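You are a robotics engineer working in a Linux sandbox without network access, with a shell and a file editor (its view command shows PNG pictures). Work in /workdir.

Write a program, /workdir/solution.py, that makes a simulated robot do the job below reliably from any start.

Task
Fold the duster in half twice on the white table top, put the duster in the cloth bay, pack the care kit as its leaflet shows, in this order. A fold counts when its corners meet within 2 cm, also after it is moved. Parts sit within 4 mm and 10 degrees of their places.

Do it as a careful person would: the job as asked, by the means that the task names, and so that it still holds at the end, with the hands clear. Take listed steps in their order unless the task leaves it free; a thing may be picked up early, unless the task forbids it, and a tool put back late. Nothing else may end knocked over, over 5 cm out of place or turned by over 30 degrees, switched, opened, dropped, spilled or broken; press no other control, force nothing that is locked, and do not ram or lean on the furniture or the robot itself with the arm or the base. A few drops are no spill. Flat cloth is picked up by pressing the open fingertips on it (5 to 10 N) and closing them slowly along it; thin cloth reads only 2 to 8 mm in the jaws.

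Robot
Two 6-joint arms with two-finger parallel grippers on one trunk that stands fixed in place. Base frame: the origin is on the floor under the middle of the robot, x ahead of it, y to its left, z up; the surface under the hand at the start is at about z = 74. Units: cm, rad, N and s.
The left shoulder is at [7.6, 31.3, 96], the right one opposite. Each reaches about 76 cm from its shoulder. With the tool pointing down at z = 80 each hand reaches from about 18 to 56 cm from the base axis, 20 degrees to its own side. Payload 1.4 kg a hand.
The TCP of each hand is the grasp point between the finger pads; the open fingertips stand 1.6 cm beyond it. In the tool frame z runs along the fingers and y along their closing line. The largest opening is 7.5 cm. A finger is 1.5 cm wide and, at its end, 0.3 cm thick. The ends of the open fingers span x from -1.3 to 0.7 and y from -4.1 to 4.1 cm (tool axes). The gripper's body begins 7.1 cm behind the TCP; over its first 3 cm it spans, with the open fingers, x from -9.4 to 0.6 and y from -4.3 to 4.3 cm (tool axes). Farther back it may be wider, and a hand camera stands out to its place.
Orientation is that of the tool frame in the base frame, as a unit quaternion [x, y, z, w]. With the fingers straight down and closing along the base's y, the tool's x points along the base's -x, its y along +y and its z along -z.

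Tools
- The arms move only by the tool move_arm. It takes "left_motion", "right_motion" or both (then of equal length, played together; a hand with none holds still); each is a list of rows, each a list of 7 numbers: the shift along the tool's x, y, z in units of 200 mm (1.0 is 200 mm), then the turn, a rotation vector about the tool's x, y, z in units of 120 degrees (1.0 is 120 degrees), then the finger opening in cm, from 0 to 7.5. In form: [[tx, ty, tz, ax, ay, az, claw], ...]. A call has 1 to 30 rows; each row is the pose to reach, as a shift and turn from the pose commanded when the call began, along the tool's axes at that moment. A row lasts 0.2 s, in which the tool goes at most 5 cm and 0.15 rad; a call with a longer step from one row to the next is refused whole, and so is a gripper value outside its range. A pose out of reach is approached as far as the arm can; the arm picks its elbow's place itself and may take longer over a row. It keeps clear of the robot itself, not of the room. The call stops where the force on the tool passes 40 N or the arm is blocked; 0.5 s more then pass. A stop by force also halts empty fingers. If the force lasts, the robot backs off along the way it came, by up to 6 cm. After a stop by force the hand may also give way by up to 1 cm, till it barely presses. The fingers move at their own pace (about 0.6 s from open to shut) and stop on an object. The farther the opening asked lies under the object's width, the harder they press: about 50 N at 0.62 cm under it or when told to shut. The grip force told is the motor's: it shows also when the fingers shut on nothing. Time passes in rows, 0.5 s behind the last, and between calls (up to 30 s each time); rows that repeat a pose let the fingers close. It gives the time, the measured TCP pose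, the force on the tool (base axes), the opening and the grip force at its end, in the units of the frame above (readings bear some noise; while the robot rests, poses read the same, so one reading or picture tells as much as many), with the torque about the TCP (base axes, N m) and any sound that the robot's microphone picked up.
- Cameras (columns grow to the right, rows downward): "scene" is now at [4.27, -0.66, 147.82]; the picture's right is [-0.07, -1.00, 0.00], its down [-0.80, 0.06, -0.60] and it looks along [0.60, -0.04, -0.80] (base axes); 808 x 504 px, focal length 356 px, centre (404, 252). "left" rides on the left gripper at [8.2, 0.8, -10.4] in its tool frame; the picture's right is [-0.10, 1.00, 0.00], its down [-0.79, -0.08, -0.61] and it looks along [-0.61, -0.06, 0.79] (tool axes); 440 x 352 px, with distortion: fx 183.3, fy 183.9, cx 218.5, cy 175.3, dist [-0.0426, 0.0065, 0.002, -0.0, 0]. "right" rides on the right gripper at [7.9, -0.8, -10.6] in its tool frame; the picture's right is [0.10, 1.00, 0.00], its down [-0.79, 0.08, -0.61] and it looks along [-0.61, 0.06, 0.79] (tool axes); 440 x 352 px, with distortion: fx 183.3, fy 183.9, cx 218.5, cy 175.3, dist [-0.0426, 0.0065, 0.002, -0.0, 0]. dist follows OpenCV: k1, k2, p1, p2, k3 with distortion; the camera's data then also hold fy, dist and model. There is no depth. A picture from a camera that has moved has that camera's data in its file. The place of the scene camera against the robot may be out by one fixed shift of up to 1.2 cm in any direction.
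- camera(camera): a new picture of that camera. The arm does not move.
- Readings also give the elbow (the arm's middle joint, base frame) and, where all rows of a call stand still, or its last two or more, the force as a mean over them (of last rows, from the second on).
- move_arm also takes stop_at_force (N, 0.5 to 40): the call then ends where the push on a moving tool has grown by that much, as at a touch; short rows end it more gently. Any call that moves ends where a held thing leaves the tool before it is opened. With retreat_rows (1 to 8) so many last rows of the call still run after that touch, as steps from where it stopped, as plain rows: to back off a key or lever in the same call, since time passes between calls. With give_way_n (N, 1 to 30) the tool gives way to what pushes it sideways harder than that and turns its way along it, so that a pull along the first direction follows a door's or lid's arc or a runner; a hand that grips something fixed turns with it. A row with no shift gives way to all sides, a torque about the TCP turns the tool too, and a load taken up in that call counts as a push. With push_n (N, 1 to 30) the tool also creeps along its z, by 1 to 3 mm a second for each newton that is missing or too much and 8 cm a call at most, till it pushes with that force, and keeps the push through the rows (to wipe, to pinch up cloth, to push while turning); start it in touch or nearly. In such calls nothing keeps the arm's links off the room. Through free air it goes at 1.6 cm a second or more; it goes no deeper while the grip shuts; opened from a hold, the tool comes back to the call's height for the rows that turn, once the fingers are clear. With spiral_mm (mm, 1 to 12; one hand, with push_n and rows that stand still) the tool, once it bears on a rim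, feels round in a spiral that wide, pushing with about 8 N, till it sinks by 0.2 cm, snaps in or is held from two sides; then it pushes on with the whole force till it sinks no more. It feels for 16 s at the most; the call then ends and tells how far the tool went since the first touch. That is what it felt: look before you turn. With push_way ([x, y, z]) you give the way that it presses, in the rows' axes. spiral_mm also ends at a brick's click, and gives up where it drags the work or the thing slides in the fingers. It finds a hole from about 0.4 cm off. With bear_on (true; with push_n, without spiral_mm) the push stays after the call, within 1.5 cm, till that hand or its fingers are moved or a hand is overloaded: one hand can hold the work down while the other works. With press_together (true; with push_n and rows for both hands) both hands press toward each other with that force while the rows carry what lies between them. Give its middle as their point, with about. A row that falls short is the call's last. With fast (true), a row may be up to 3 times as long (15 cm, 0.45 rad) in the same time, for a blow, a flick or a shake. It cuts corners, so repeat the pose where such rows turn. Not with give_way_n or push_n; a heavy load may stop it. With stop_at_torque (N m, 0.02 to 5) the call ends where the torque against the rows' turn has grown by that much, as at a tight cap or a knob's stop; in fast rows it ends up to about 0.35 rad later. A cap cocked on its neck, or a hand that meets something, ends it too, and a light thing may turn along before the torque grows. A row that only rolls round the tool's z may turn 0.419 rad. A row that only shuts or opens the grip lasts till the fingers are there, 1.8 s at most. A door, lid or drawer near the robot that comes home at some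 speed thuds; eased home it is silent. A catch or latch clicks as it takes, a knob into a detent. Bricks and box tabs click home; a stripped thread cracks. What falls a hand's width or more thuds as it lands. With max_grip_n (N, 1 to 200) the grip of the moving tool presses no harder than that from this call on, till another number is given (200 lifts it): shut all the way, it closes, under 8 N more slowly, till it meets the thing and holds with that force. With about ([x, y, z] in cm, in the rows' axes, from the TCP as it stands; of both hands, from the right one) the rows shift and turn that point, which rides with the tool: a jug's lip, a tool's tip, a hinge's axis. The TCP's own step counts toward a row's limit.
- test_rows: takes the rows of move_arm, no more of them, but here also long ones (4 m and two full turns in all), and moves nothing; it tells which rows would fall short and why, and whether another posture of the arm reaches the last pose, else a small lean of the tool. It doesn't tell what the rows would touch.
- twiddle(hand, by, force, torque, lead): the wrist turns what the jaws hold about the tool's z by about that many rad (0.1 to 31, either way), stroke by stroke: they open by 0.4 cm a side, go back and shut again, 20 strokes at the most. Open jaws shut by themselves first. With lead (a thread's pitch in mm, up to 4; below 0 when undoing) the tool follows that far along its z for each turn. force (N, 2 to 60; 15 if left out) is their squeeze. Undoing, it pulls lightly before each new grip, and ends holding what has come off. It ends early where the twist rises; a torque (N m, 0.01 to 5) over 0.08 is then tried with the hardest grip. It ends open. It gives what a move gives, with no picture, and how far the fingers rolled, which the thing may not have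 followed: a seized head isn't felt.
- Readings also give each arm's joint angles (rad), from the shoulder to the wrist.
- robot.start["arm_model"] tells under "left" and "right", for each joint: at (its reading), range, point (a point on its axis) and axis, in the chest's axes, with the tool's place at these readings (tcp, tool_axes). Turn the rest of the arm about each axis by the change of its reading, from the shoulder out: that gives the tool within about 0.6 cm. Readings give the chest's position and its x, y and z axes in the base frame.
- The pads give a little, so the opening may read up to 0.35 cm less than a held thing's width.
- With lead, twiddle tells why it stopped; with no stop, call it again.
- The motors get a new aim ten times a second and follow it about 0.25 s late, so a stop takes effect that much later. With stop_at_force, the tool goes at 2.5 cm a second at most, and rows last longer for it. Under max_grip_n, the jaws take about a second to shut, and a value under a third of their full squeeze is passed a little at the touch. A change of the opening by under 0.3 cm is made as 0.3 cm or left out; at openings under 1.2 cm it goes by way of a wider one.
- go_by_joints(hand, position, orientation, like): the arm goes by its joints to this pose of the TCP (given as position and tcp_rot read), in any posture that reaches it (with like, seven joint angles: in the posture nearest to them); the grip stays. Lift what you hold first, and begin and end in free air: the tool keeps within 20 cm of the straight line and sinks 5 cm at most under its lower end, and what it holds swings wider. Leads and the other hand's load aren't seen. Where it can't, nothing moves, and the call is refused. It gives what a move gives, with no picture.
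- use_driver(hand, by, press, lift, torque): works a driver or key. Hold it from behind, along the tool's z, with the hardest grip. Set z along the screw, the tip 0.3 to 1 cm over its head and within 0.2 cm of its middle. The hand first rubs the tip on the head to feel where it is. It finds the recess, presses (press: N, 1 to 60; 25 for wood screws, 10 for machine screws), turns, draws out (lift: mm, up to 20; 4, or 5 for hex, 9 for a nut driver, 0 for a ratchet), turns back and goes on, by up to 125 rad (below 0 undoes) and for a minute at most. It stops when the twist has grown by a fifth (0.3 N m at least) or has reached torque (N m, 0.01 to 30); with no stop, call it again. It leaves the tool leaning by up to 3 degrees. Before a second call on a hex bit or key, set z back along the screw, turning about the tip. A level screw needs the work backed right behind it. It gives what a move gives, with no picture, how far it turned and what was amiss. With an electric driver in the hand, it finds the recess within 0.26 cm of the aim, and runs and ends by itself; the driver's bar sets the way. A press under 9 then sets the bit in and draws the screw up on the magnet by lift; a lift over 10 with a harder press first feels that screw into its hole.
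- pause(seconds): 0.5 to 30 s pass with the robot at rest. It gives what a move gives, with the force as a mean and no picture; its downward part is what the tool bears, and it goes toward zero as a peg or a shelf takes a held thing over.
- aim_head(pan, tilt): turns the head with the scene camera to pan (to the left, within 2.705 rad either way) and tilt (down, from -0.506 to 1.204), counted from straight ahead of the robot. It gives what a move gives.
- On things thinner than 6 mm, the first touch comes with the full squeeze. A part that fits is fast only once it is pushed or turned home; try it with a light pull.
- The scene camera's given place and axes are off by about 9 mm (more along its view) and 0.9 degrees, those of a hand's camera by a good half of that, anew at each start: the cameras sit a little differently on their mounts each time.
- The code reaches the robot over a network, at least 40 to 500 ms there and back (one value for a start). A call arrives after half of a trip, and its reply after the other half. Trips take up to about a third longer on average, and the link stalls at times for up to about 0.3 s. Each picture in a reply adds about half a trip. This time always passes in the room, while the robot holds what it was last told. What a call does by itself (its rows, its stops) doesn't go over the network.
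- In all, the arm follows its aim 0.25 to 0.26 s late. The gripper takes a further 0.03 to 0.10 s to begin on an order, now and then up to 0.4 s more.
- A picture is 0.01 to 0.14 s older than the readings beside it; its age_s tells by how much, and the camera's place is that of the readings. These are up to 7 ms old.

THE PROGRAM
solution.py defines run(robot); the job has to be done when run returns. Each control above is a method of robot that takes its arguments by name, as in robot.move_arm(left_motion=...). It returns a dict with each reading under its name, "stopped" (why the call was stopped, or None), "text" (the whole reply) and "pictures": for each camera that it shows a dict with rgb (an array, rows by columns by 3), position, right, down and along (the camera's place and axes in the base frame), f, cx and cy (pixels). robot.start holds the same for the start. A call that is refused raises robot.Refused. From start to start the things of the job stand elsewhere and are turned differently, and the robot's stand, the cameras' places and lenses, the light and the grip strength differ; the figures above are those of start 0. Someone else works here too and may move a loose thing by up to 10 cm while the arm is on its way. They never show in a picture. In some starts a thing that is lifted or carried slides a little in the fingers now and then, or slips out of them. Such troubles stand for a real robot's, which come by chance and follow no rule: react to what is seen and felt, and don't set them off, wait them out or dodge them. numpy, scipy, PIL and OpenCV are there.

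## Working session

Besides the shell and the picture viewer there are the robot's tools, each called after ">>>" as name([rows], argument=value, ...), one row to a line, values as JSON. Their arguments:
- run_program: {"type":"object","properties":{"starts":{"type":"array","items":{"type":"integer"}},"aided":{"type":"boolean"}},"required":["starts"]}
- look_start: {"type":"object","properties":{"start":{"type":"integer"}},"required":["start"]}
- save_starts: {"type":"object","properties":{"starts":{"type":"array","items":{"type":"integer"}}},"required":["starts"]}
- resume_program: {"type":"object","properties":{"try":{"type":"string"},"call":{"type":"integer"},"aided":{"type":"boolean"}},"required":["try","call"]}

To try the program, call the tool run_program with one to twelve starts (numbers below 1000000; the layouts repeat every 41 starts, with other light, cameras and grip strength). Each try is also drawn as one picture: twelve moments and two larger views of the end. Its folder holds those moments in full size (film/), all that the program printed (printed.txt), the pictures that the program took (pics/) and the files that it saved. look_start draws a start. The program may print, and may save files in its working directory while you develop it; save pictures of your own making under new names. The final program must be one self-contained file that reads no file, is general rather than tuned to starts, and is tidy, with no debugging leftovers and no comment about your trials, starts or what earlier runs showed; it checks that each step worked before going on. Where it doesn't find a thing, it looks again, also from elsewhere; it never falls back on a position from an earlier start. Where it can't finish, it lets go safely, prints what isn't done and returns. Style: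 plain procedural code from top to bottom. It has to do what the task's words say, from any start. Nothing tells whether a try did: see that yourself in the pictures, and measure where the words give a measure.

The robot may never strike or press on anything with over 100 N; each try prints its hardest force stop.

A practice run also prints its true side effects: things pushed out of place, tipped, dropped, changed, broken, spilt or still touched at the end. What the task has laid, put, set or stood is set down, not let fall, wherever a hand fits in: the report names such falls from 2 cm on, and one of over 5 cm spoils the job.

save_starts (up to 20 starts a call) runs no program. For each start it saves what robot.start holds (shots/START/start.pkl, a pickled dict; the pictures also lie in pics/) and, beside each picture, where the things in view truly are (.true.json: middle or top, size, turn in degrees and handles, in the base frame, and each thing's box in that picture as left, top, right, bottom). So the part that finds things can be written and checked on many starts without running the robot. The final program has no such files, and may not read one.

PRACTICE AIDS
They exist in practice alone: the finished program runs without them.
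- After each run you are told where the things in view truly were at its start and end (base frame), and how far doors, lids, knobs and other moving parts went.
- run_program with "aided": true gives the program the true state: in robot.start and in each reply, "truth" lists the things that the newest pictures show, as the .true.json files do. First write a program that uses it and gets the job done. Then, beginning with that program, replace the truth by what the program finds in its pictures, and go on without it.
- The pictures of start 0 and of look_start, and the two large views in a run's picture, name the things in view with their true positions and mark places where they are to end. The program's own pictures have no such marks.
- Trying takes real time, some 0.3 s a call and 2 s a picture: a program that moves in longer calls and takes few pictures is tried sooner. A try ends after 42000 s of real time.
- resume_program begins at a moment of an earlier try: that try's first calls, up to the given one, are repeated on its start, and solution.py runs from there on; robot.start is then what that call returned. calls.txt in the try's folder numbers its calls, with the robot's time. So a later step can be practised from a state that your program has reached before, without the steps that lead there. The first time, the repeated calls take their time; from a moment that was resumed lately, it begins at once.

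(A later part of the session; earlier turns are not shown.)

View /tmp/m1.png

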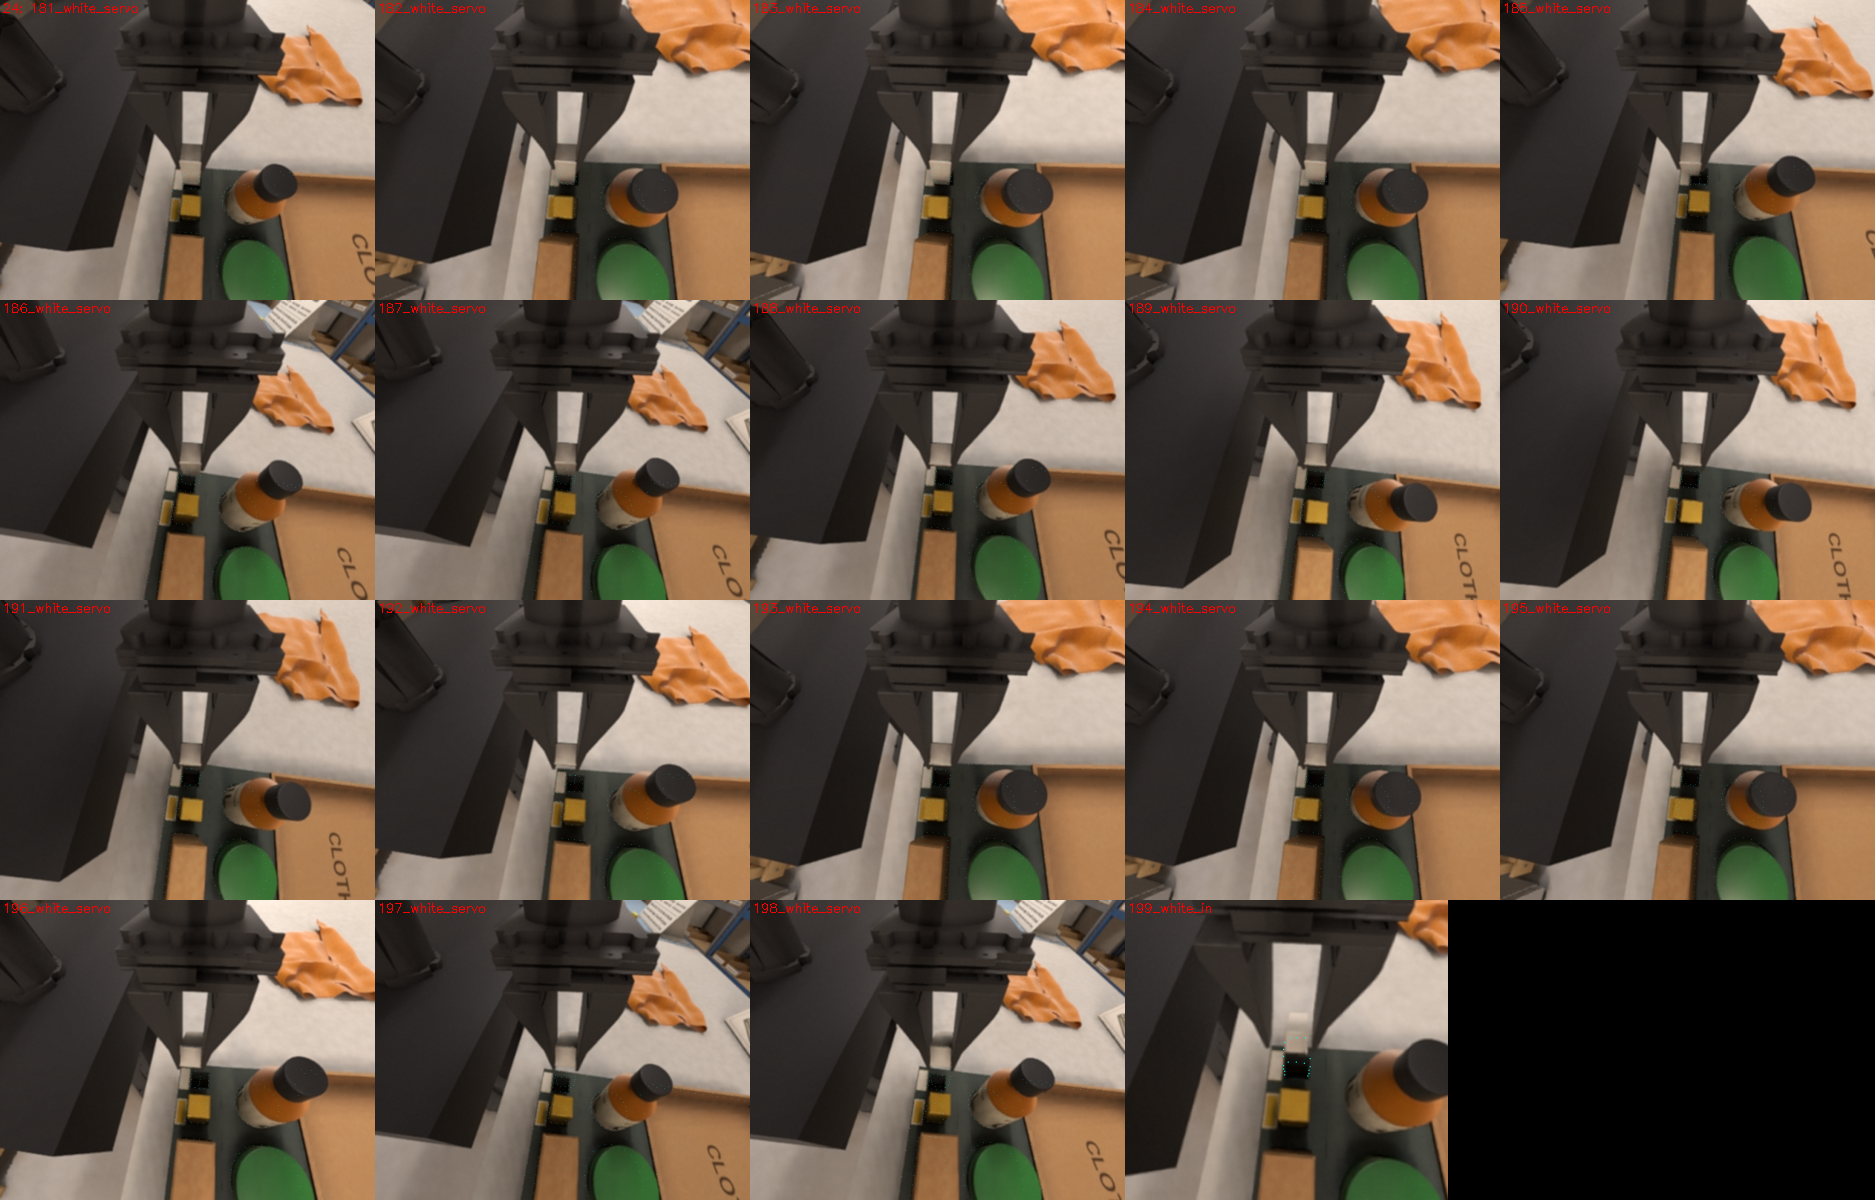

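```bash
cd /workdir/dev; wc -l a_core.py b_cal.py c_see.py d_parts.py e_cloth.py f_run.py; cat d_parts.py
```

```text
   406 a_core.py
   155 b_cal.py
   304 c_see.py
   710 d_parts.py
  1028 e_cloth.py
   110 f_run.py
  2713 total


# ---------------------------------------------------------------- what stands where

SEEN = 0.3


def find_table(view):
    """The middle of the table top: its outline is tried round about the caddy and the duster."""
    spots = grid(S["caddy"][0][:2] + [0, 18], S["caddy"][0][:2] + [26, 46], 0.5)
    return best_pose(TABLE, [view], spots, TABLE_Z, [np.eye(3)])[1][0][:2]


def block(low, high):
    """An obstacle (pose, half sizes, is round) that is square to the base frame."""
    low, high = np.array(low, float), np.array(high, float)
    return ((low + high) / 2, np.eye(3)), (high - low) / 2, False


def obstacles(without=()):
    """Everything that a hand has to keep off, by name."""
    x, y = S["table"]
    things = {name: (pose, PARTS[name]["size"] / 2, PARTS[name]["round"]) for name, pose in S["parts"].items()}
    things["caddy"] = (raised(S["caddy"], 1.55), np.append(CADDY_HALF, 1.55), False)
    things["bay"] = (chain(S["caddy"], (np.array([BAY_X, 0, 2.0]), np.eye(3))), np.array([11.0, 11.0, 2.0]), False)
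    things["plate"] = block((-20, -PLATE[1], 78), PLATE - [0.5, 0, 0.5])
    things["leaflet"] = block((x + 8, y - 54, 70), (x + 34, y + 1, 101))
    things["next table"] = block((0, y + 61, 70), (x + 40, y + 120, 78))
    if S["duster"] is not None:
        things["duster"] = S["duster"]
    return {name: thing for name, thing in things.items() if name not in without}


def distances(points, thing):
    (p, R), half, is_round = thing
    q = (points - p) @ R
    over = np.abs(q) - half
    if is_round:
        over = np.stack([np.hypot(q[..., 0], q[..., 1]) - half[0], over[..., 2]], -1)
    return np.linalg.norm(np.maximum(over, 0), axis=-1) + np.minimum(over.max(-1), 0)


def clearance(points, things):
    return min(float(distances(points, thing).min()) for thing in things.values())


def hand_points(opening):
    """Points on the fingers, the gripper's body and its camera, in tool axes."""
    body = [[-4.4 + 5 * math.cos(a), 5 * math.sin(a), z] for a in np.arange(10) * math.pi / 5
            for z in (-7.1, -10.0, -14.0, -18.0)]
    rail = [[x, y, -7.1] for x in (0.6, -2.0, -4.5, -7.0) for y in np.linspace(-7, 7, 7)]
    camera = [[8.6 + x, y, -11.4 + z] for x in (-1.7, 1.7) for y in (-2.2, 0, 2.2) for z in (-1.7, 1.7)]
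    return np.vstack([finger_points(opening, 1), finger_points(opening, -1), body, rail, camera, [[4.0, 0, -11.0]]])


def placed(points, pose):
    return pose[0] + points @ pose[1].T


def table_spots(step, border):
    x, y = S["table"]
    return grid((max(x - 34 + border, 17), y - 59 + border), (x + 34 - border, y + 59 - border), step)


def is_upright(pose):
    return pose[1][2, 2] > 0.95


def search_part(name, views, near=None, stands=False):
    """Looks for the part in these pictures wherever nothing else is known to be. Gives its support and pose."""
    spots = table_spots(0.5, 1.5)
    if near is not None:
        spots = spots[np.linalg.norm(spots - near[:2], axis=1) < 6]
    places = np.column_stack([spots, np.full(len(spots), TABLE_Z + 1)])
    things = obstacles((name, "duster", "plate", "caddy", "bay"))
    free = np.min([distances(places, thing) - 2 * (key == "leaflet") for key, thing in things.items()], 0) > 0.3
    x, y, _ = ((places - S["caddy"][0]) @ S["caddy"][1]).T
    on_caddy = (np.abs(x) < CADDY_HALF[0]) & (np.abs(y) < CADDY_HALF[1])
    levels = [(TABLE_Z, ~on_caddy)]
    if not stands:
        levels += [(TABLE_Z + FOAM_Z, on_caddy & (x < BAY_X - BAY_HALF)), (TABLE_Z + 0.9, on_caddy & (x > BAY_X - BAY_HALF))]
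    found = [(0.0, None)]
    for level, there in levels:
        for fallen in (False,) if stands else (False, True):
            if (free & there).any():
                score, pose = find_part(name, views, spots[free & there], level, fallen)
                found.append((score - 0.04 * fallen - 0.1 * (level > TABLE_Z), pose))
    print("search", name, len(views), *["%.2f %s" % (a, b[0].round(1)) for a, b in found if b and a > 0.2], S["truth"].get(TN[name], {}).get("centre"))  # DEV
    return max(found, key=lambda pair: pair[0])


def overviews(spot, hand=None):
    """Two pictures of the spot by a hand's camera, from well above everything and from either side."""
    hand, views = hand or ("left" if spot[1] > -5 else "right"), []
    park(other_hand(hand))
    for side in (-0.4, 0.4):
        reach = np.clip(norm(spot[:2] - BASE[hand][:2]) - 4, 24, 42)
        p = at(BASE[hand][:2] + reach * heading(bearing(hand, spot) - side / 2), 93.0)
        p[0] = max(p[0], 27.0)
        here = S["aim"][hand]
        travel({hand: [with_room(hand, raised(here, max(0.0, 93 - here[0][2]))),
                       (p, tool(bearing(hand, spot) + side, 0.1 if reach > 30 else -0.1))]})
        views.append(look(hand))
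    return views


def locate(name):
    """Finds a part that is not where it was thought to be: from the head, then from close by with a hand's camera."""
    last = S["parts"].pop(name, None)
    park("left", "right")
    views = [look("scene")]
    middle = at(S["table"] + [-10, 25], TABLE_Z)
    spots = [None, S.pop("lost at", middle if last is None else last[0]), middle, middle - [0, 35, 0],
             middle + [-14, 12, 0], S["caddy"][0], middle + [22, 10, 0]]
    for spot in spots:
        if spot is not None:
            views += overviews(spot)
        score, pose = search_part(name, views)
        if score > 0.25:
            close = overviews(pose[0])
            score, pose = search_part(name, views[:1] + close, pose[0])
            if score > 0.42:
                S["parts"][name] = pose
                return
            views += close
    raise Failed(f"the part '{name}' is not to be found")


def check_parts():
    """Looks whether the loose parts still stand where they were, and finds those again that have been moved."""
    view = look("scene")
    for name, (p, R) in list(S["parts"].items()):
        places = np.column_stack([grid(p[:2] - 1.2, p[:2] + 1.2, 0.3), np.full(81, p[2])])
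        score = float(support(PARTS[name], [view], places, R).max())
        before, at_the_time = S["shown"].get(name, (0.0, p))
        S["shown"][name] = (score, p)
        if name not in S["packed"] and score < 0.4 * before and norm(p - at_the_time) < 0.5:
            print("moved?", name, score, before)  # DEV
            del S["shown"][name]
            locate(name)


# ---------------------------------------------------------------- planning a part's move

# The light wax sticks are carried with the fingers told to close by only this much more.
GENTLY = 0.25
GRIP_HEIGHT = {"pot": 5.2, "tin": 4.65, "bottle": 6.2, "cork": 6.0, **{stick: 5.7 for stick in STICKS}}


def grasp_of(name, pitch, crosswise):
    """The tool's pose in the part's frame, and how wide the part is between the fingers.
    At full stretch only the fingertips take it."""
    size, R = PARTS[name]["size"], tool(math.pi / 2 * crosswise, pitch)
    short = 0.22 * size[crosswise] * (pitch > 1.0)
    pad = at(-short * heading(math.pi / 2 * crosswise), GRIP_HEIGHT[name] - 1.0 - size[2] / 2)
    return (pad - R @ [-0.3, 0, 1.0], R), size[1 - crosswise]


def variants(name, pose):
    """The poses in which the part looks the same."""
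    count = 24 if PARTS[name]["round"] else 2 if name == "cork" else 4
    ends = [pose] if PARTS[name]["round"] or is_upright(pose) else [pose, (pose[0], pose[1] @ rot([math.pi, 0, 0]))]
    return [turned(end, 2 * math.pi * k / count) for end in ends for k in range(count)]


def tool_on(pose, grasp):
    """The tool's pose for this grasp of a part at pose, with the fingertips kept off the table."""
    held_at = chain(pose, grasp)
    return raised(held_at, max(0.0, TABLE_Z + 0.35 - placed(finger_points(2, 1), held_at)[:, 2].min()))


def behind_plate(held_at, point):
    """Whether the robot's plate hides the point from the camera of a hand at this pose."""
    eye = placed(np.array([8.0, 0, -10.5]), held_at)
    x, y, _ = eye + (point - eye) * (eye[2] - PLATE[2]) / (eye[2] - point[2])
    return eye[2] > PLATE[2] and x < PLATE[0] + 1.2 and abs(y) < PLATE[1]


def easiest(hand, options, grasp, opening, things, limit=math.inf):
    """Of (cost, part's pose) options the cheapest at which the hand can hold the part, clear of everything."""
    ranked = []
    for cost, pose in options:
        held_at = tool_on(pose, grasp)
        q = motor_joints(hand, *held_at)
        spare = min((q - LOW).min(), (HIGH - q).min())
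        if spare > 0.04 and abs(held_at[1][2, 1]) < 0.15:
            ranked.append((cost + 0.25 * abs(q[5]) + 0.3 * abs(q[4]) + 2 * max(0.0, 0.3 - spare), pose, held_at))
    best, points = None, hand_points(opening)
    for cost, pose, held_at in sorted(ranked, key=lambda entry: entry[0]):
        if cost >= limit:
            break
        cloud = placed(points, held_at)
        room = min(clearance(cloud, things), cloud[:, 2].min() - TABLE_Z + 0.5)
        cost += 0.8 * max(0.0, 1.5 - room)
        cost += 0.4 * behind_plate(held_at, pose[0] - 2 * UP)
        if room > 0.3 and cost < limit and has_room(hand, held_at):
            best, limit = (cost, pose), cost
    return best


def plan_move(hand, name, goals, pitches, without=()):
    """The best way for a hand to take the part and set it at one of the (cost, pose) goals, or None."""
    things, best = obstacles((name, "duster", *without)), None
    starts = [(0.0, pose) for pose in variants(name, S["parts"][name])]
    if PARTS[name]["round"] and is_upright(starts[0][1]):
        starts.append((0.0, (starts[0][1][0], rot([0, 0, bearing(hand, starts[0][1][0])]))))
    for pitch in sorted(np.radians(pitches), key=abs):
        for crosswise in (0, 1) if name == "cork" else (0,):
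            grasp, width = grasp_of(name, pitch, crosswise)
            limit = (best["cost"] if best else math.inf) - abs(pitch)
            start = easiest(hand, starts, grasp, min(width + 2.0, OPEN), things, limit)
            goal = start and easiest(hand, goals, grasp, width + 0.8, things, limit - start[0])
            if goal:
                best = {"hand": hand, "name": name, "cost": abs(pitch) + start[0] + goal[0], "grasp": grasp,
                        "width": width, "start": start[1], "goal": goal[1], "pitch": pitch}
    return best


def standing_places(name, hand, wanted, allowed):
    """(cost, pose) for standing the part on free table at one of the allowed spots, cheaper near wanted."""
    spots = table_spots(1.5, 5.5)
    spots = spots[allowed(spots) & (spots[:, 0] > 27) & (np.linalg.norm(spots - BASE[hand][:2], axis=1) < 56)]
    places = np.column_stack([spots, np.full(len(spots), TABLE_Z + 2)])
    room = np.min([distances(places, thing) for thing in obstacles((name,)).values()], 0) - PARTS[name]["size"][0] / 2
    costs = np.where(room > 2.0, 0.06 * np.linalg.norm(spots - wanted, axis=1) + 0.3 * np.maximum(0, 6 - room), np.inf)
    order = [i for i in np.argsort(costs) if np.isfinite(costs[i])]
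    z = TABLE_Z + PARTS[name]["size"][2] / 2
    return [(costs[i], (at(spots[i], z), rot([0, 0, bearing(hand, spots[i]) + turn])))
            for i in order[:16] + order[16::len(order) // 25 + 1] for turn in (0, 0.75, -0.75, math.pi / 2, -math.pi / 2)]


def lying_places(name, hand):
    """(cost, pose) for laying a fallen part down with its top towards the hand's column, ready to be stood up."""
    p, R = S["parts"][name]
    places = standing_places(name, hand, np.array([36.0, 6 * SIDE[hand]]), lambda spots: spots[:, 0] > 30)[:80:5]
    return [(cost, pose) for cost, (spot, _) in places for pose in variants(
        name, (at(spot, p[2]), rot([0, 0, bearing(hand, spot) + math.pi - angle_of(R[:, 2])]) @ R))]


# ---------------------------------------------------------------- moving a part

def way_over(hand, goal, load=None):
    """The hand's way to goal: empty over the top of everything, with a load (its points) as low as is safe."""
    points, things = hand_points(S["grip"][hand]), obstacles()
    points = points if load is None else np.vstack([points, load])
    ends = (S["aim"][hand], goal)
    for level in np.arange(TABLE_Z + (13 if load is None else 2.5), TABLE_Z + 15, 1.5):
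        way = [raised(pose, max(0.0, level - placed(points, pose)[:, 2].min())) for pose in ends]
        way[1:1] = [(at([30, pose[0][1]], pose[0][2]), pose[1]) for pose in way
                    if pose[0][0] < 29 and abs(pose[0][1]) < 48 and norm(goal[0][:2] - ends[0][0][:2]) > 6]
        frames = frames_along({hand: way}, 2.0)[len(frames_along({hand: way[:1]}, 2.0)):]
        if all(clearance(placed(points, frame[hand][:2]), things) > 1.4 for frame in frames):
            break
    return [raised(ends[0], 1.0), with_room(hand, way[0]), *way[1:-1], with_room(hand, way[-1]), goal]


def go_over(hand, goal, load=None):
    return travel({hand: way_over(hand, goal, load)})


def settle(hand, goal, step=2.0):
    """Moves to goal and takes up once what the soft joints leave between the command and the pose."""
    whole = straight(hand, *goal, step=step)
    behind = goal[0] - S["pose"][hand][0]
    if whole and 0.12 < norm(behind) < 1.0:
        whole = straight(hand, goal[0] + behind, goal[1])
    return whole


def closer_look(name, view, pose, radius):
    """The part's pose in a hand's picture if it still rests the same way near pose, or is hidden there; else None."""
    shape = PARTS[name]
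    if behind_plate(view["tool"], pose[0]):
        return pose
    turns = [0.0] if shape["round"] and is_upright(pose) else np.arange(-0.3, 0.31, 0.15)
    spots, turns = grid(pose[0][:2] - radius, pose[0][:2] + radius, 0.2), [rot([0, 0, turn]) @ pose[1] for turn in turns]
    score, found = best_pose(shape, [unhidden(view, name, pose[0])], spots, pose[0][2], turns, shaded=True)
    keep(view, name + "_look", shapes=[(shape, found)] if found else [])  # DEV
    print("look", name, "%.2f" % score, found and found[0] - pose[0], S["truth"].get(TN[name], {}).get("centre"))  # DEV
    return found if score > SEEN else pose if score > 0.15 and radius < 1 else None


def take(plan):
    """Grips the part as planned. Gives its pose in the tool's frame, or None if it was not there or not gripped."""
    hand, name, grasp, pose = plan["hand"], plan["name"], plan["grasp"], plan["start"]
    S["grip"][hand] = min(plan["width"] + 2.0, OPEN)
    top = placed(PARTS[name]["edges"][0], pose)[:, 2].max()
    above = top + 1.0 - placed(finger_points(2, 1), tool_on(pose, grasp))[:, 2].min()
    if not go_over(hand, raised(tool_on(pose, grasp), above)):
        return None
    for radius, height in ((1.6, above), (0.6, 0.0)):
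        seen = closer_look(name, look(hand), pose, radius)
        if seen is None:
            straight(hand, *raised(S["aim"][hand], above - height))
            return None
        pose = S["parts"][name] = seen
        goal = tool_on(pose, grasp)
        if height and norm(goal[0][:2] - S["pose"][hand][0][:2]) > 0.3:
< truncated lines 307-433 >
...addy"][1]), parts={})
    for name in PARTS:
        grasps = (grasp_of(name, pitch, crosswise) for pitch in np.radians(POCKET_PITCHES)
                  for crosswise in ((0, 1) if name == "cork" else (0,)))
        if not any(easiest("right", pocket_goals(name), grasp, width + 0.8, obstacles()) for grasp, width in grasps):
            print("pocket out of reach", name, shift)  # DEV
            break
        S["parts"][name] = pocket_pose(name)
    all_in = len(S["parts"]) == len(PARTS)
    S.update(actual)
    return all_in


def locate_caddy():
    """Finds the caddy anew; the packed parts have gone along with it."""
    park("right")
    views = [look("scene")]
    score, pose = find_caddy(views)
    if score < SEEN or norm(pose[0] - S["caddy"][0]) > 0.5:
        spot = (S["caddy"] if score < SEEN else pose)[0]
        score, pose = find_caddy(views + overviews(spot, "right"))
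        if score < SEEN:
            raise Failed("the caddy is not to be found")
        S["caddy"] = pose
        S["parts"].update({name: pocket_pose(name) for name in S["packed"]})
    print("caddy", score, pose[0], np.degrees(rotvec(pose[1])[2]), S["truth"].get("care kit caddy", {}).get("centre"))  # DEV


def push_caddy(wall, towards, yaw, pitch, distance):
    """Pushes on a point of the caddy's wall with both open fingertips; wall, towards and yaw are in its frame."""
    R, way = S["caddy"][1] @ tool(yaw, pitch), S["caddy"][1] @ at(heading(towards), 0)
    fingers = finger_points(OPEN, 1)[:16] @ R.T
    touch = placed(at(wall, 1.4), S["caddy"]) - way * (fingers @ way).max() - UP * fingers[:, 2].min()
    S["grip"]["right"] = OPEN
    if go_over("right", (touch - 1.2 * way + UP * 4, R)):
        straight("right", touch - 1.2 * way, step=1.5)
        straight("right", touch + way * distance, step=0.6)
        behind = float((S["aim"]["right"][0] - S["pose"]["right"][0]) @ way)
        straight("right", touch + way * (distance + min(behind + 0.2, 2.2)), step=0.4, rest=1)
        st("right", "pushed")  # DEV
        straight("right", S["pose"]["right"][0] - 1.3 * way, step=1.0)
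    locate_caddy()


def slide_caddy_sideways(y):
    for _ in range(3):
        by = y - S["caddy"][0][1]
        if abs(by) > 1.2:
            side = math.copysign(1, by)
            push_caddy((0, -side * CADDY_HALF[1]), side * math.pi / 2, -math.pi / 2, 0.0 if by > 0 else 0.6, abs(by))


def bring_pockets_in_reach():
    """Where the front pockets lie too close to the robot, pushes the empty caddy a little way off."""
    shifts = [(0, 0), (1.5, 0), (3, 0)] + [(3, -aside) for aside in (2.5, 5, 7.5, 10, 12.5)]
    ahead, aside = next((shift for shift in shifts if pockets_in_reach(np.array(shift) - [0.7, 0])), shifts[-1])
    print("shift caddy", ahead, aside)  # DEV
    slide_caddy_sideways(S["caddy"][0][1] + aside)
    if ahead:
        push_caddy((BAY_X + BAY_HALF, 0), 0.0, 0.0, 0.6, ahead)


def read_labels():
    """Which stick belongs in which pocket: the leaflet's order, unless the labels in front of the pockets differ."""
    spots = placed(np.array([[LABEL_X, y, FOAM_Z] for y in STICK_POCKETS_Y]), S["caddy"])
    votes = 0.2 * np.eye(4)
    for view in overviews(spots.mean(0), "right"):
        pixels = project(view, spots)
        votes += [sample(likeness(view, stick), pixels) * sample(view["free"], pixels, 0) for stick in STICKS]
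    print("labels", votes.ravel())  # DEV
    S["stick pockets"] = {STICKS[i]: STICK_POCKETS_Y[j] for i, j in zip(*linear_sum_assignment(-votes))}


def leaving_out(view, clouds):
    """The same picture without what these clouds of points cover."""
    covered = np.zeros_like(view["free"])
    for points in clouds:
        ahead = points[(points - view["pose"][0]) @ view["pose"][1][:, 2] > 1.0]
        if len(ahead):
            cv2.fillPoly(covered, [cv2.convexHull(np.int32(project(view, ahead) + 0.5))], 1)
    return dict(view, free=view["free"] * (1 - cv2.dilate(covered, np.ones((7, 7), np.uint8))))


def above_foam(name):
    return upper_part(PARTS[name], FOAM_Z - FLOOR_Z - PARTS[name]["size"][2] / 2 - 0.1)


def packed_clouds():
    return [placed(above_foam(name)["edges"][0], S["parts"][name]) for name in S["packed"]]


def unhidden(view, name, point):
    """The same picture without the other parts that stand nearer to the camera than this one, which is at point."""
    eye = view["pose"][0][:2]
    loose = [placed(PARTS[other]["edges"][0], pose) for other, pose in S["parts"].items()
             if other not in (name, *S["packed"])]
    return leaving_out(view, [cloud for cloud in packed_clouds() + loose
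                              if norm(cloud.mean(0)[:2] - eye) < norm(point[:2] - eye) - 1])


def caddy_from(view):
    """The caddy's pose as this close picture shows it, or None if it is no longer there."""
    def support_of(pose):
        off = np.append(rotvec(pose[1] @ R.T), pose[0][2] - p[2])
        return support(CADDY, [view], pose[0][None], pose[1], shaded=True)[0] * all(np.abs(off) < [0.06, 0.06, 0.1, 0.9])

    p, R = S["caddy"]
    places = np.array([p + at(shift, z) for shift in grid((-1.6, -1.6), (1.6, 1.6), 0.2) for z in (-0.35, 0.0, 0.35)])
    likely = places[np.argsort(-support(CADDY, [view], places, R, shaded=True))[:4]]
    pose = max((fit_pose(CADDY, [view], (place, R), [0.5, 0.5, 0.2, 0.004, 0.004, 0.015], (7, 4, 2, 1.5))
                for place in (p, *likely)), key=support_of)
    print("caddy_from %.2f" % support_of(pose), np.append(rotvec(pose[1] @ R.T), pose[0][2] - p[2]).round(3).tolist())  # DEV
    return pose if support_of(pose) > 0.25 else None


def height_in_pocket(name, view):
    """How far above its seat the picture shows the part in its pocket, or None if it is not there."""
    view = unhidden(view, name, pocket_pose(name)[0])
    p, R = chain(caddy_from(leaving_out(view, packed_clouds())) or S["caddy"], chain(inverse(S["caddy"]), pocket_pose(name)))
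    heights = np.arange(-0.3, 3.0, 0.15)
    scores = np.max([support(above_foam(name), [view], p + [x, y, 0] + heights[:, None] * UP, R, shaded=True)
                     for x, y in grid((-0.1, -0.1), (0.1, 0.1), 0.1)], 0) - 0.05 * np.maximum(heights - 0.3, 0)
    print("in pocket", name, "%.2f at %.2f" % (scores.max(), heights[scores.argmax()]), "low %.2f" % scores[:6].max())  # DEV
    keep(view, name + "_in", shapes=[(above_foam(name), (p + heights[scores.argmax()] * UP, R))])  # DEV
    beside = p + [at(shift, FOAM_Z - FLOOR_Z) for shift in grid((-1.8, -1.8), (1.8, 1.8), 0.15)]
    on_foam = support(PARTS[name], [view], beside, R, shaded=True).max()
    print("   on foam %.2f" % on_foam)  # DEV
    return heights[scores.argmax()] if scores.max() > max(0.15, on_foam - 0.1) else None


# The way of a part's lowest corner into the pocket's corner: two shifts, the height over the foam, the share of tilt.
ENTRY = [(-0.25, -0.25, 0.7, 1), (-0.25, -0.25, 0.3, 1), (-0.25, -0.25, 0.0, 1), (-0.25, -0.25, -0.3, 1), (-0.25, -0.25, -0.5, 1),
         (0.0, -0.25, -0.55, 1), (0.3, -0.25, -0.55, 1), (0.6, -0.2, -0.55, 1), (0.45, 0.1, -0.6, 1),
         (0.35, 0.4, -0.6, 1), (0.3, 0.65, -0.65, 1), (0.3, 0.45, -0.8, 0.9), (0.3, 0.3, -1.0, 0.7),
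         (0.2, 0.2, -1.2, 0.45), (0.1, 0.1, -1.4, 0.2), (0, 0, -1.6, 0), (0, 0, -1.6, 0)]


def entry_way(name, goal, lean):
    """The part's poses on the way into the pocket: tilted towards lean, its low corner is guided by the walls."""
    size = PARTS[name]["size"]
    corner = at(lean * size[:2] * (0.35 if PARTS[name]["round"] else 0.5), -size[2] / 2)
    tilt = np.cross(UP, at(lean * np.maximum(0.28 / size[:2], 0.05), 0))
    return [chain(goal, (corner + at(lean * [a, b], FOAM_Z - FLOOR_Z + height) - rot(tilt * share) @ corner,
                         rot(tilt * share))) for a, b, height, share in ENTRY]


def leans_for(plan, held, goal):
    """The sides towards which the hand has room to tilt the part, the best first."""
    hand, things, ranked = plan["hand"], obstacles((plan["name"],)), []
    for lean in np.array([(1, 1), (-1, -1), (1, -1), (-1, 1)]):
        way = [chain(pose, inverse(held)) for pose in entry_way(plan["name"], goal, lean)[::3]]
        room = min(clearance(placed(hand_points(plan["width"]), pose), things) for pose in way)
        if room > 0.2 and min(margin(hand, *pose) for pose in way) > 0.02 and accepted({hand: way[1:4]}):
            ranked.append((-min(room, 1.0), len(ranked), lean))
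    print("leans", ranked)  # DEV
    return [lean for _, _, lean in sorted(ranked)] or [np.zeros(2)]


def line_up(plan, held, seat, lean):
    """Brings the part to the start of its way in by the hand's camera. Gives the tool's way and the part's hold."""
    hand, name = plan["hand"], plan["name"]
    held = in_hand(plan, look(hand), held)
    for _ in range(4):
        view = look(hand)
        caddy = caddy_from(leaving_out(view, packed_clouds() + [placed(PARTS[name]["edges"][0], chain(view["tool"], held))]))
        if caddy is None:
            return None, held
        way = [chain(pose, inverse(held)) for pose in entry_way(name, chain(caddy, seat), lean)]
        off = np.append(way[0][0] - view["tool"][0], rotvec(way[0][1] @ view["tool"][1].T))
        keep(view, name + "_servo", shapes=[(CADDY, caddy), (PARTS[name], chain(view["tool"], held))], k=2)  # DEV
        T = S["truth"]  # DEV
        if TN[name] in T and "care kit caddy" in T:  # DEV
            print("servo", name, off[:3], np.degrees(off[3:]), "caddy", caddy[0] - S["caddy"][0], "err", np.array(T[TN[name]]["centre"]) - T["care kit caddy"]["centre"] + [0, 0, 1.7] - chain(view["tool"], held)[0] + caddy[0], T["care kit caddy"]["centre"])  # DEV
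        if norm(off[:3] * [1, 1, 0.5]) < 0.18 and norm(off[3:]) < 0.025:
            break
        straight(hand, *nudged(S["aim"][hand], off))
    return way, held


def insert(plan, held):
    """Carries the part over its pocket and sets it in. Tells whether it is in; if not, it may still be held."""
    hand, name, depth = plan["hand"], plan["name"], FOAM_Z - FLOOR_Z
    goal = (pocket_pose(name)[0], plan["goal"][1])
    seat, rest = chain(inverse(S["caddy"]), goal), LAST_BIT - (plan["goal"][0] - goal[0])[2]
    if not carry(plan, held, raised(goal, depth + 1.6)):
        return False
    for lean, shift in zip(6 * leans_for(plan, held, goal), [(0, 0), (0, 0), (-0.3, 0), (0.3, 0), (0, -0.3), (0, 0.3)]):
        way, held = line_up(plan, held, (seat[0] + at(shift, 0), seat[1]), lean)
        if way is None:
            break
        lag = 0.5 * (S["aim"][hand][0] - S["pose"][hand][0])
        play(rows_through([{hand: (p + lag, R, 0.0)} for p, R in way[1:]]))
        above = S["pose"][hand][0][2] - way[-1][0][2]
        st(hand, "entered %s %.2f" % (lean, above))  # DEV
        if holds(plan) and above < 0.7 and rest > 0.5:
            straight(hand, *raised(S["aim"][hand], -rest - 0.45), step=0.5, rest=1)
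            above = S["pose"][hand][0][2] - way[-1][0][2] + rest - 0.3
            st(hand, "home %.2f" % (above + 0.3))  # DEV
        if holds(plan) and above < 0.7:
            let_go_of(plan, 0.9)
            return True
        if not holds(plan):
            S["lost at"] = S["pose"][hand][0]
            break
        straight(hand, *raised(way[-1], 3.2))
    return False


def put_back(plan, held):
    """Stands a part that could not be brought to its goal on free table."""
    hand, name = plan["hand"], plan["name"]
    goals = standing_places(name, hand, S["pose"][hand][0][:2], lambda spots: spots[:, 1] > S["caddy"][0][1])
    choice = easiest(hand, goals, plan["grasp"], plan["width"] + 0.8, obstacles((name,)))
    if choice is None or not stand(dict(plan, goal=choice[1]), held):
        if holds(plan):
            raise Failed(f"there is no way to set the part '{name}' down")
        locate(name)


def handy(spots):
    """Which of these spots the right hand reaches with its fingers straight down."""
    return (np.linalg.norm(spots - BASE["right"][:2], axis=1) < 46) & (spots[:, 1] > S["caddy"][0][1])


def is_seated(name):
    """Looks whether the part sits all the way down in its pocket, and notes where it is."""
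    heights = [height_in_pocket(name, look("right"))]
    if heights[0] is None or heights[0] > 0.65:
        heights += [height_in_pocket(name, view) for view in overviews(pocket_pose(name)[0], "right")]
    heights = [height for height in heights if height is not None]
    if not heights:
        locate(name)
        return False
    height = np.median(heights)
    S["parts"][name] = raised(pocket_pose(name), height * (height > 0.65))
    return height <= 0.65


def pack(name):
    """Gets the part into its pocket; the left hand first passes it over where the right one cannot reach it."""
    relay, stuck = np.array([max(30.0, S["table"][0] - 27), -8.0]), 0
    for _ in range(10):
        park("left")
        if S["aim"]["right"][0][1] > S["caddy"][0][1] + 12:
            park("right")
        check_parts()
        if name not in S["parts"]:
            locate(name)
        plan = plan_move("right", name, pocket_goals(name), POCKET_PITCHES)
        if plan is None:
            hands = ("left", "right") if S["parts"][name][0][1] > 3 else ("right", "left")
            if not any(shift_part(hand, name, relay - [0, 8 * (hand == "right")], handy, stuck > 0) for hand in hands):
                stuck += 1
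                if stuck > 2:
                    raise Failed("no hand can take it where it is")
                locate(name)
            continue
        print("insert", name, "pitch %.0f cost %.2f" % (np.degrees(plan["pitch"]), plan["cost"]), plan["start"][0], np.degrees(angle_of(-chain(plan["goal"], plan["grasp"])[1][:, 0])).round(), plan["goal"][0][2] - pocket_pose(name)[0][2])  # DEV
        held = take(plan)
        if insert(plan, held) if held else norm((plan["start"][0] - pocket_pose(name)[0])[:2]) < 1:
            if is_seated(name):
                S["packed"].append(name)
                return
        elif held and holds(plan):
            put_back(plan, held)
            locate_caddy()
        else:
            locate(name)
    raise Failed("it is not in its pocket")


def survey_things(views):
    """Finds the caddy, the table and the parts in the survey's pictures."""
    views = [studied(view) for view in views]
    score, S["caddy"] = find_caddy([view for view in views if view["name"] != "left"])
    if score < SEEN:
        raise Failed("the caddy is not to be found")
    S.update(table=find_table(views[0]), parts={}, packed=[], shown={}, duster=None)
    S["stick pockets"] = dict(zip(STICKS, STICK_POCKETS_Y))
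    print("caddy", score, S["caddy"][0], "table", S["table"], S["stick pockets"])  # DEV
    for name in PARTS:
        score, pose = search_part(name, [view for view in views if view["name"] != "right"], stands=True)
        if score > SEEN:
            S["parts"][name] = pose
        if score < 0.45:
            attempt(f"finding the part '{name}'", locate, name)
```

```bash
cd /workdir/dev; sed -n 300,440p d_parts.py; cat f_run.py
```

```text
        if (height or norm(goal[0] - S["pose"][hand][0]) > 0.15) and not settle(hand, goal):
            straight(hand, *raised(S["aim"][hand], above))
            return None
    set_grip([hand], [plan["width"] + 0.8, plan["width"] + 0.3, 0.0, 0.0])
    st(hand, "gripped")  # DEV
    if not holds(plan):
        let_go_of(plan)
        return None
    if name in STICKS:
        S["grip"][hand] = gap(hand) - GENTLY
    view = look(hand)
    return in_hand(plan, view, centred(name, chain(inverse(view["tool"]), pose)))


def centred(name, held):
    """The part's pose in the tool's frame once the pads have centred and squared it."""
    p, R = held
    closing = R[1] * [1, 1, 0] if PARTS[name]["round"] else np.round(R[1])
    return p * [1, 0, 1], rot(np.cross(R @ unit(closing), [0, 1, 0])) @ R


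def holds(plan):
    return abs(gap(plan["hand"]) - plan["width"]) < 0.7


def let_go_of(plan, by=1.6):
    """Opens the fingers and lifts them clear of the part."""
    hand = plan["hand"]
    set_grip([hand], [min(plan["width"] + extra, OPEN) for extra in (0.3, by, by)])
    travel({hand: [raised(S["aim"][hand], 4.0 if plan["name"] != "bottle" else 8.0)]}, step=2.0)


def in_hand(plan, view, held):
    """The part's pose in the tool's frame as this picture shows it; it can slide or swing between the pads."""
    shape, down = PARTS[plan["name"]], -view["tool"][1][2] * [1, 0, 1]
    views = [dict(unhidden(view, plan["name"], placed(held[0], view["tool"])), pose=S["fix"][plan["hand"]]["mount"])]
    slides = np.array([down * slide + [x, 0, 0] for x, slide in grid((-0.15, -1.2), (0.15, 1.8), 0.15)])
    best = (float(support(shape, views, held[0][None], held[1], shaded=True)[0]) + 0.08, held)
    for swing in (0.0, -0.06, 0.06, -0.13, 0.13, -0.22, 0.22):
        p, R = chain((TIP / 2, rot([0, swing, 0])), (held[0] - TIP / 2, held[1]))
        scores = support(shape, views, p + slides, R, shaded=True) - 0.1 * np.linalg.norm(slides, axis=1)
        p, R = fit_pose(shape, views, (p + slides[scores.argmax()], R), [0.06, 0.02, 0.1, 0, 0.02, 0.005], (2, 1.5))
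        score = support(shape, views, p[None], R, shaded=True)[0] - 0.12 * norm(p - held[0]) - 0.6 * abs(swing)
        best = max(best, (float(score), (p, R)), key=lambda pair: pair[0])
    print("in hand", "%.2f" % best[0], held[0], best[1][0] - held[0], np.degrees(rotvec(best[1][1] @ held[1].T)))  # DEV
    return best[1]


def carry(plan, held, goal):
    """Carries the part till it is at the pose goal. Tells whether it is still in the hand."""
    hand, name = plan["hand"], plan["name"]
    S["parts"].pop(name, None)
    load = placed(PARTS[name]["edges"][0][::4], held)
    for _ in range(2):
        if go_over(hand, chain(goal, inverse(held)), load) and holds(plan):
            return True
        if not holds(plan):
            break
    S["lost at"] = S["pose"][hand][0]
    return False


def stand(plan, held):
    """Carries the part to its goal on the table and sets it down."""
    hand, name, goal = plan["hand"], plan["name"], plan["goal"]
    if not carry(plan, held, raised(goal, 2.0)):
        return False
    held = in_hand(plan, look(hand), held)
    travel({hand: [chain(raised(goal, height), inverse(held)) for height in (1.0, 0.4, 0.0, -0.3)]}, step=1.0)
    st(hand, "stood")  # DEV
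    if chain(S["pose"][hand], held)[0][2] > goal[0][2] + 1.8:
        return False
    S["parts"][name] = (at(chain(S["pose"][hand], held)[0], goal[0][2]), goal[1])
    let_go_of(plan)
    return True


def shift_part(hand, name, wanted, allowed, may_lie=False):
    """Stands the part elsewhere, first moving a part that is in the way or turning it as it lies. Tells whether there
    was a way to try."""
    pitches = (-45, -30, -15, 0, 10, 20, 30, 40, 48, 53, 57, 58.5, 63)
    goals = standing_places(name, hand, wanted, allowed)
    plan = plan_move(hand, name, goals, pitches)
    loose = [other for other in S["parts"] if other != name and other not in S["packed"]]
    unhindered = plan or plan_move(hand, name, goals, pitches, loose)
    if plan is None and unhindered:
        cloud, spot = placed(hand_points(OPEN), tool_on(unhindered["start"], unhindered["grasp"])), S["parts"][name][0]
        for other in sorted(loose, key=lambda other: distances(cloud, obstacles()[other]).min())[:3]:
            goals = standing_places(other, hand, S["table"] + [-15, 48], lambda spots: (
                np.linalg.norm(spots[:, None] - cloud[::8, :2], axis=2).min(1) > 8) & (spots[:, 1] > spot[1]))
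            plan = plan or plan_move(hand, other, goals, pitches)
    if plan is None and may_lie and not is_upright(S["parts"][name]):
        plan = plan_move(hand, name, lying_places(name, hand), (-60, -75, -90, -105, -120))
    if plan is None:
        return False
    if hand == "left" and S["aim"]["right"][0][1] > -25 or hand == "right" and S["aim"]["left"][0][1] < 45:
        park(other_hand(hand))
    print("shift", hand, plan["name"], "pitch %.0f cost %.2f" % (np.degrees(plan["pitch"]), plan["cost"]), plan["start"][0], plan["goal"][0])  # DEV
    held = take(plan)
    if held is None or not stand(plan, held):
        put_back(plan, held) if held is not None and holds(plan) else locate(plan["name"])
    return True


# ---------------------------------------------------------------- packing

POCKET_PITCHES = (0, 5, 10, 15, 20, -8, -15)
LAST_BIT = 1.05


def pocket_pose(name):
    x, y = ROUND_POCKETS[name][:2] if name in ROUND_POCKETS else (FRONT_ROW_X, S["stick pockets"].get(name, 0.0))
    seat = np.array([x, y, FLOOR_Z + PARTS[name]["size"][2] / 2])
    return chain(S["caddy"], (seat, rot([0, 0, math.pi / 2])))


def pocket_goals(name):
    """The part's poses in its pocket; for want of room it may be let go to slide down the last bit by itself."""
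    return [(0.5 * short, raised(pose, short)) for pose in variants(name, pocket_pose(name))
            for short in ((0.0, LAST_BIT) if name in STICKS else (0.0,))]


def pockets_in_reach(shift):
    """Whether, with the caddy shifted so, the right hand could set each part in next to the earlier ones."""
    actual = {key: S[key] for key in ("caddy", "parts")}
    S.update(caddy=(S["caddy"][0] + at(shift, 0), S["caddy"][1]), parts={})
    for name in PARTS:
        grasps = (grasp_of(name, pitch, crosswise) for pitch in np.radians(POCKET_PITCHES)
                  for crosswise in ((0, 1) if name == "cork" else (0,)))
        if not any(easiest("right", pocket_goals(name), grasp, width + 0.8, obstacles()) for grasp, width in grasps):
            print("pocket out of reach", name, shift)  # DEV
            break
        S["parts"][name] = pocket_pose(name)
    all_in = len(S["parts"]) == len(PARTS)
    S.update(actual)
    return all_in


def locate_caddy():
    """Finds the caddy anew; the packed parts have gone along with it."""
    park("right")


# ---------------------------------------------------------------- the job

CLOTH_STEPS = 120


def start_again(outline):
    """Forgets the folds that have gone wrong, and notes a place where the duster has a free corner."""
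    middle, angle, length, width = rectangle_of(outline)
    print("REJECTED", S["folds"], dists())  # DEV
    if S["folds"] == 1:
        S["trailing"] = middle + left_of(heading(angle)) * width / 2 - heading(angle) * length / 2
    else:
        S["trailing"] = open_corner(outline)["tip"]
    was_strip = S["folds"] == 1 and abs(angle) > 1.1 and length > 27 and width < 18
    S.update(folds=0, chance=0.0)
    if was_strip:
        unfold(outline)


def work_on_duster(outline, losses):
    """Makes the next step with the duster as it lies. Tells whether it lies folded in the bay."""
    folds, (middle, angle, _, _) = S["folds"] * (losses < 4 and not S["askew"]), rectangle_of(outline)
    if folds == 3 and is_in_bay(outline) and is_square(outline) and layers_meet({"right": open_corner(outline)}, 2.0):
        return True
    if folds == 2 and is_square(outline):
        (stow if is_beside_bay(outline) else slide_to_bay)(outline)
    elif folds == 1 and is_strip(outline):
        (turn_strip if abs(angle) > 0.2 or middle[0] < 47 else second_fold)(outline)
    elif S["folds"]:
        start_again(outline)
    else:
        S["chance"] = min(S["chance"] + 0.5, 5.0)
        spread_more(outline, S["chance"] + 4 * losses)
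    return False


def fold_and_stow():
    """Works on the duster, looking at it before each step, till it lies folded in the bay."""
    S.update({"dice": np.random.default_rng(0), "folds": 0, "askew": False, "chance": 0.0, "last step": "", "trailing": S["zone"]})
    losses = 0
    for _ in range(CLOTH_STEPS):
        try:
            withdraw()
            outline = see_cloth("loop")
            note_duster(outline)
            each_round(outline)  # DEV
            if work_on_duster(outline, losses):
                S["duster"] = None
                return
            losses = 0
        except LostHold:
            lost()  # DEV
            lay_aside()
            losses += 1
    raise Failed("the duster does not lie folded in the cloth bay")


def get_ready():
    """Finds everything and makes room for the work."""
    survey_things(calibrate())
    S["caddy's first y"] = S["caddy"][0][1]
    choose_zone()
    park(*SIDE)
    note_duster(see_cloth())
    bring_pockets_in_reach()
    read_labels()
    park(*SIDE)


def put_caddy_back():
    slide_caddy_sideways(S["caddy's first y"])


def free_hands():
    """After a step that could not be finished: lowers what a hand still holds till it rests, lets go and withdraws."""
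    note(S["robot"].pause(seconds=0.5))
    resync(*SIDE)
    for hand in SIDE:
        if gap(hand) > S["grip"][hand] + 0.07 and S["last"][hand + "_gripper_force"] > 8:
            straight(hand, at(S["aim"][hand][0], TABLE_Z + 3), step=0.5, stop_at_force=6)
            set_grip([hand], [min(gap(hand) + 2, OPEN)] * 4)
            straight(hand, *raised(S["aim"][hand], 8.0))
    park(*SIDE)


def attempt(what, step, *arguments):
    """Makes a step of the job. If it fails, frees the hands and says so. Tells whether it is done."""
    try:
        step(*arguments)
        return True
    except (Failed, S["robot"].Refused) as reason:
        print(f"Not done: {what} ({reason}).")
        free_hands()
        return False


def run(robot):
    begin(robot)
    if not attempt("the whole job", get_ready):
        return
    attempt("making room for the duster", clear_zone)
    attempt("folding the duster and putting it in the cloth bay", fold_and_stow)
    for name in 2 * list(PARTS):
        if name not in S["packed"]:
            attempt(f"packing the part '{name}'", pack, name)
    attempt("putting the caddy back", put_caddy_back)
    park(*SIDE)
    print("In the cloth bay:", "the folded duster." if S["duster"] is None else "nothing.", "Packed:", ", ".join(S["packed"]))
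```

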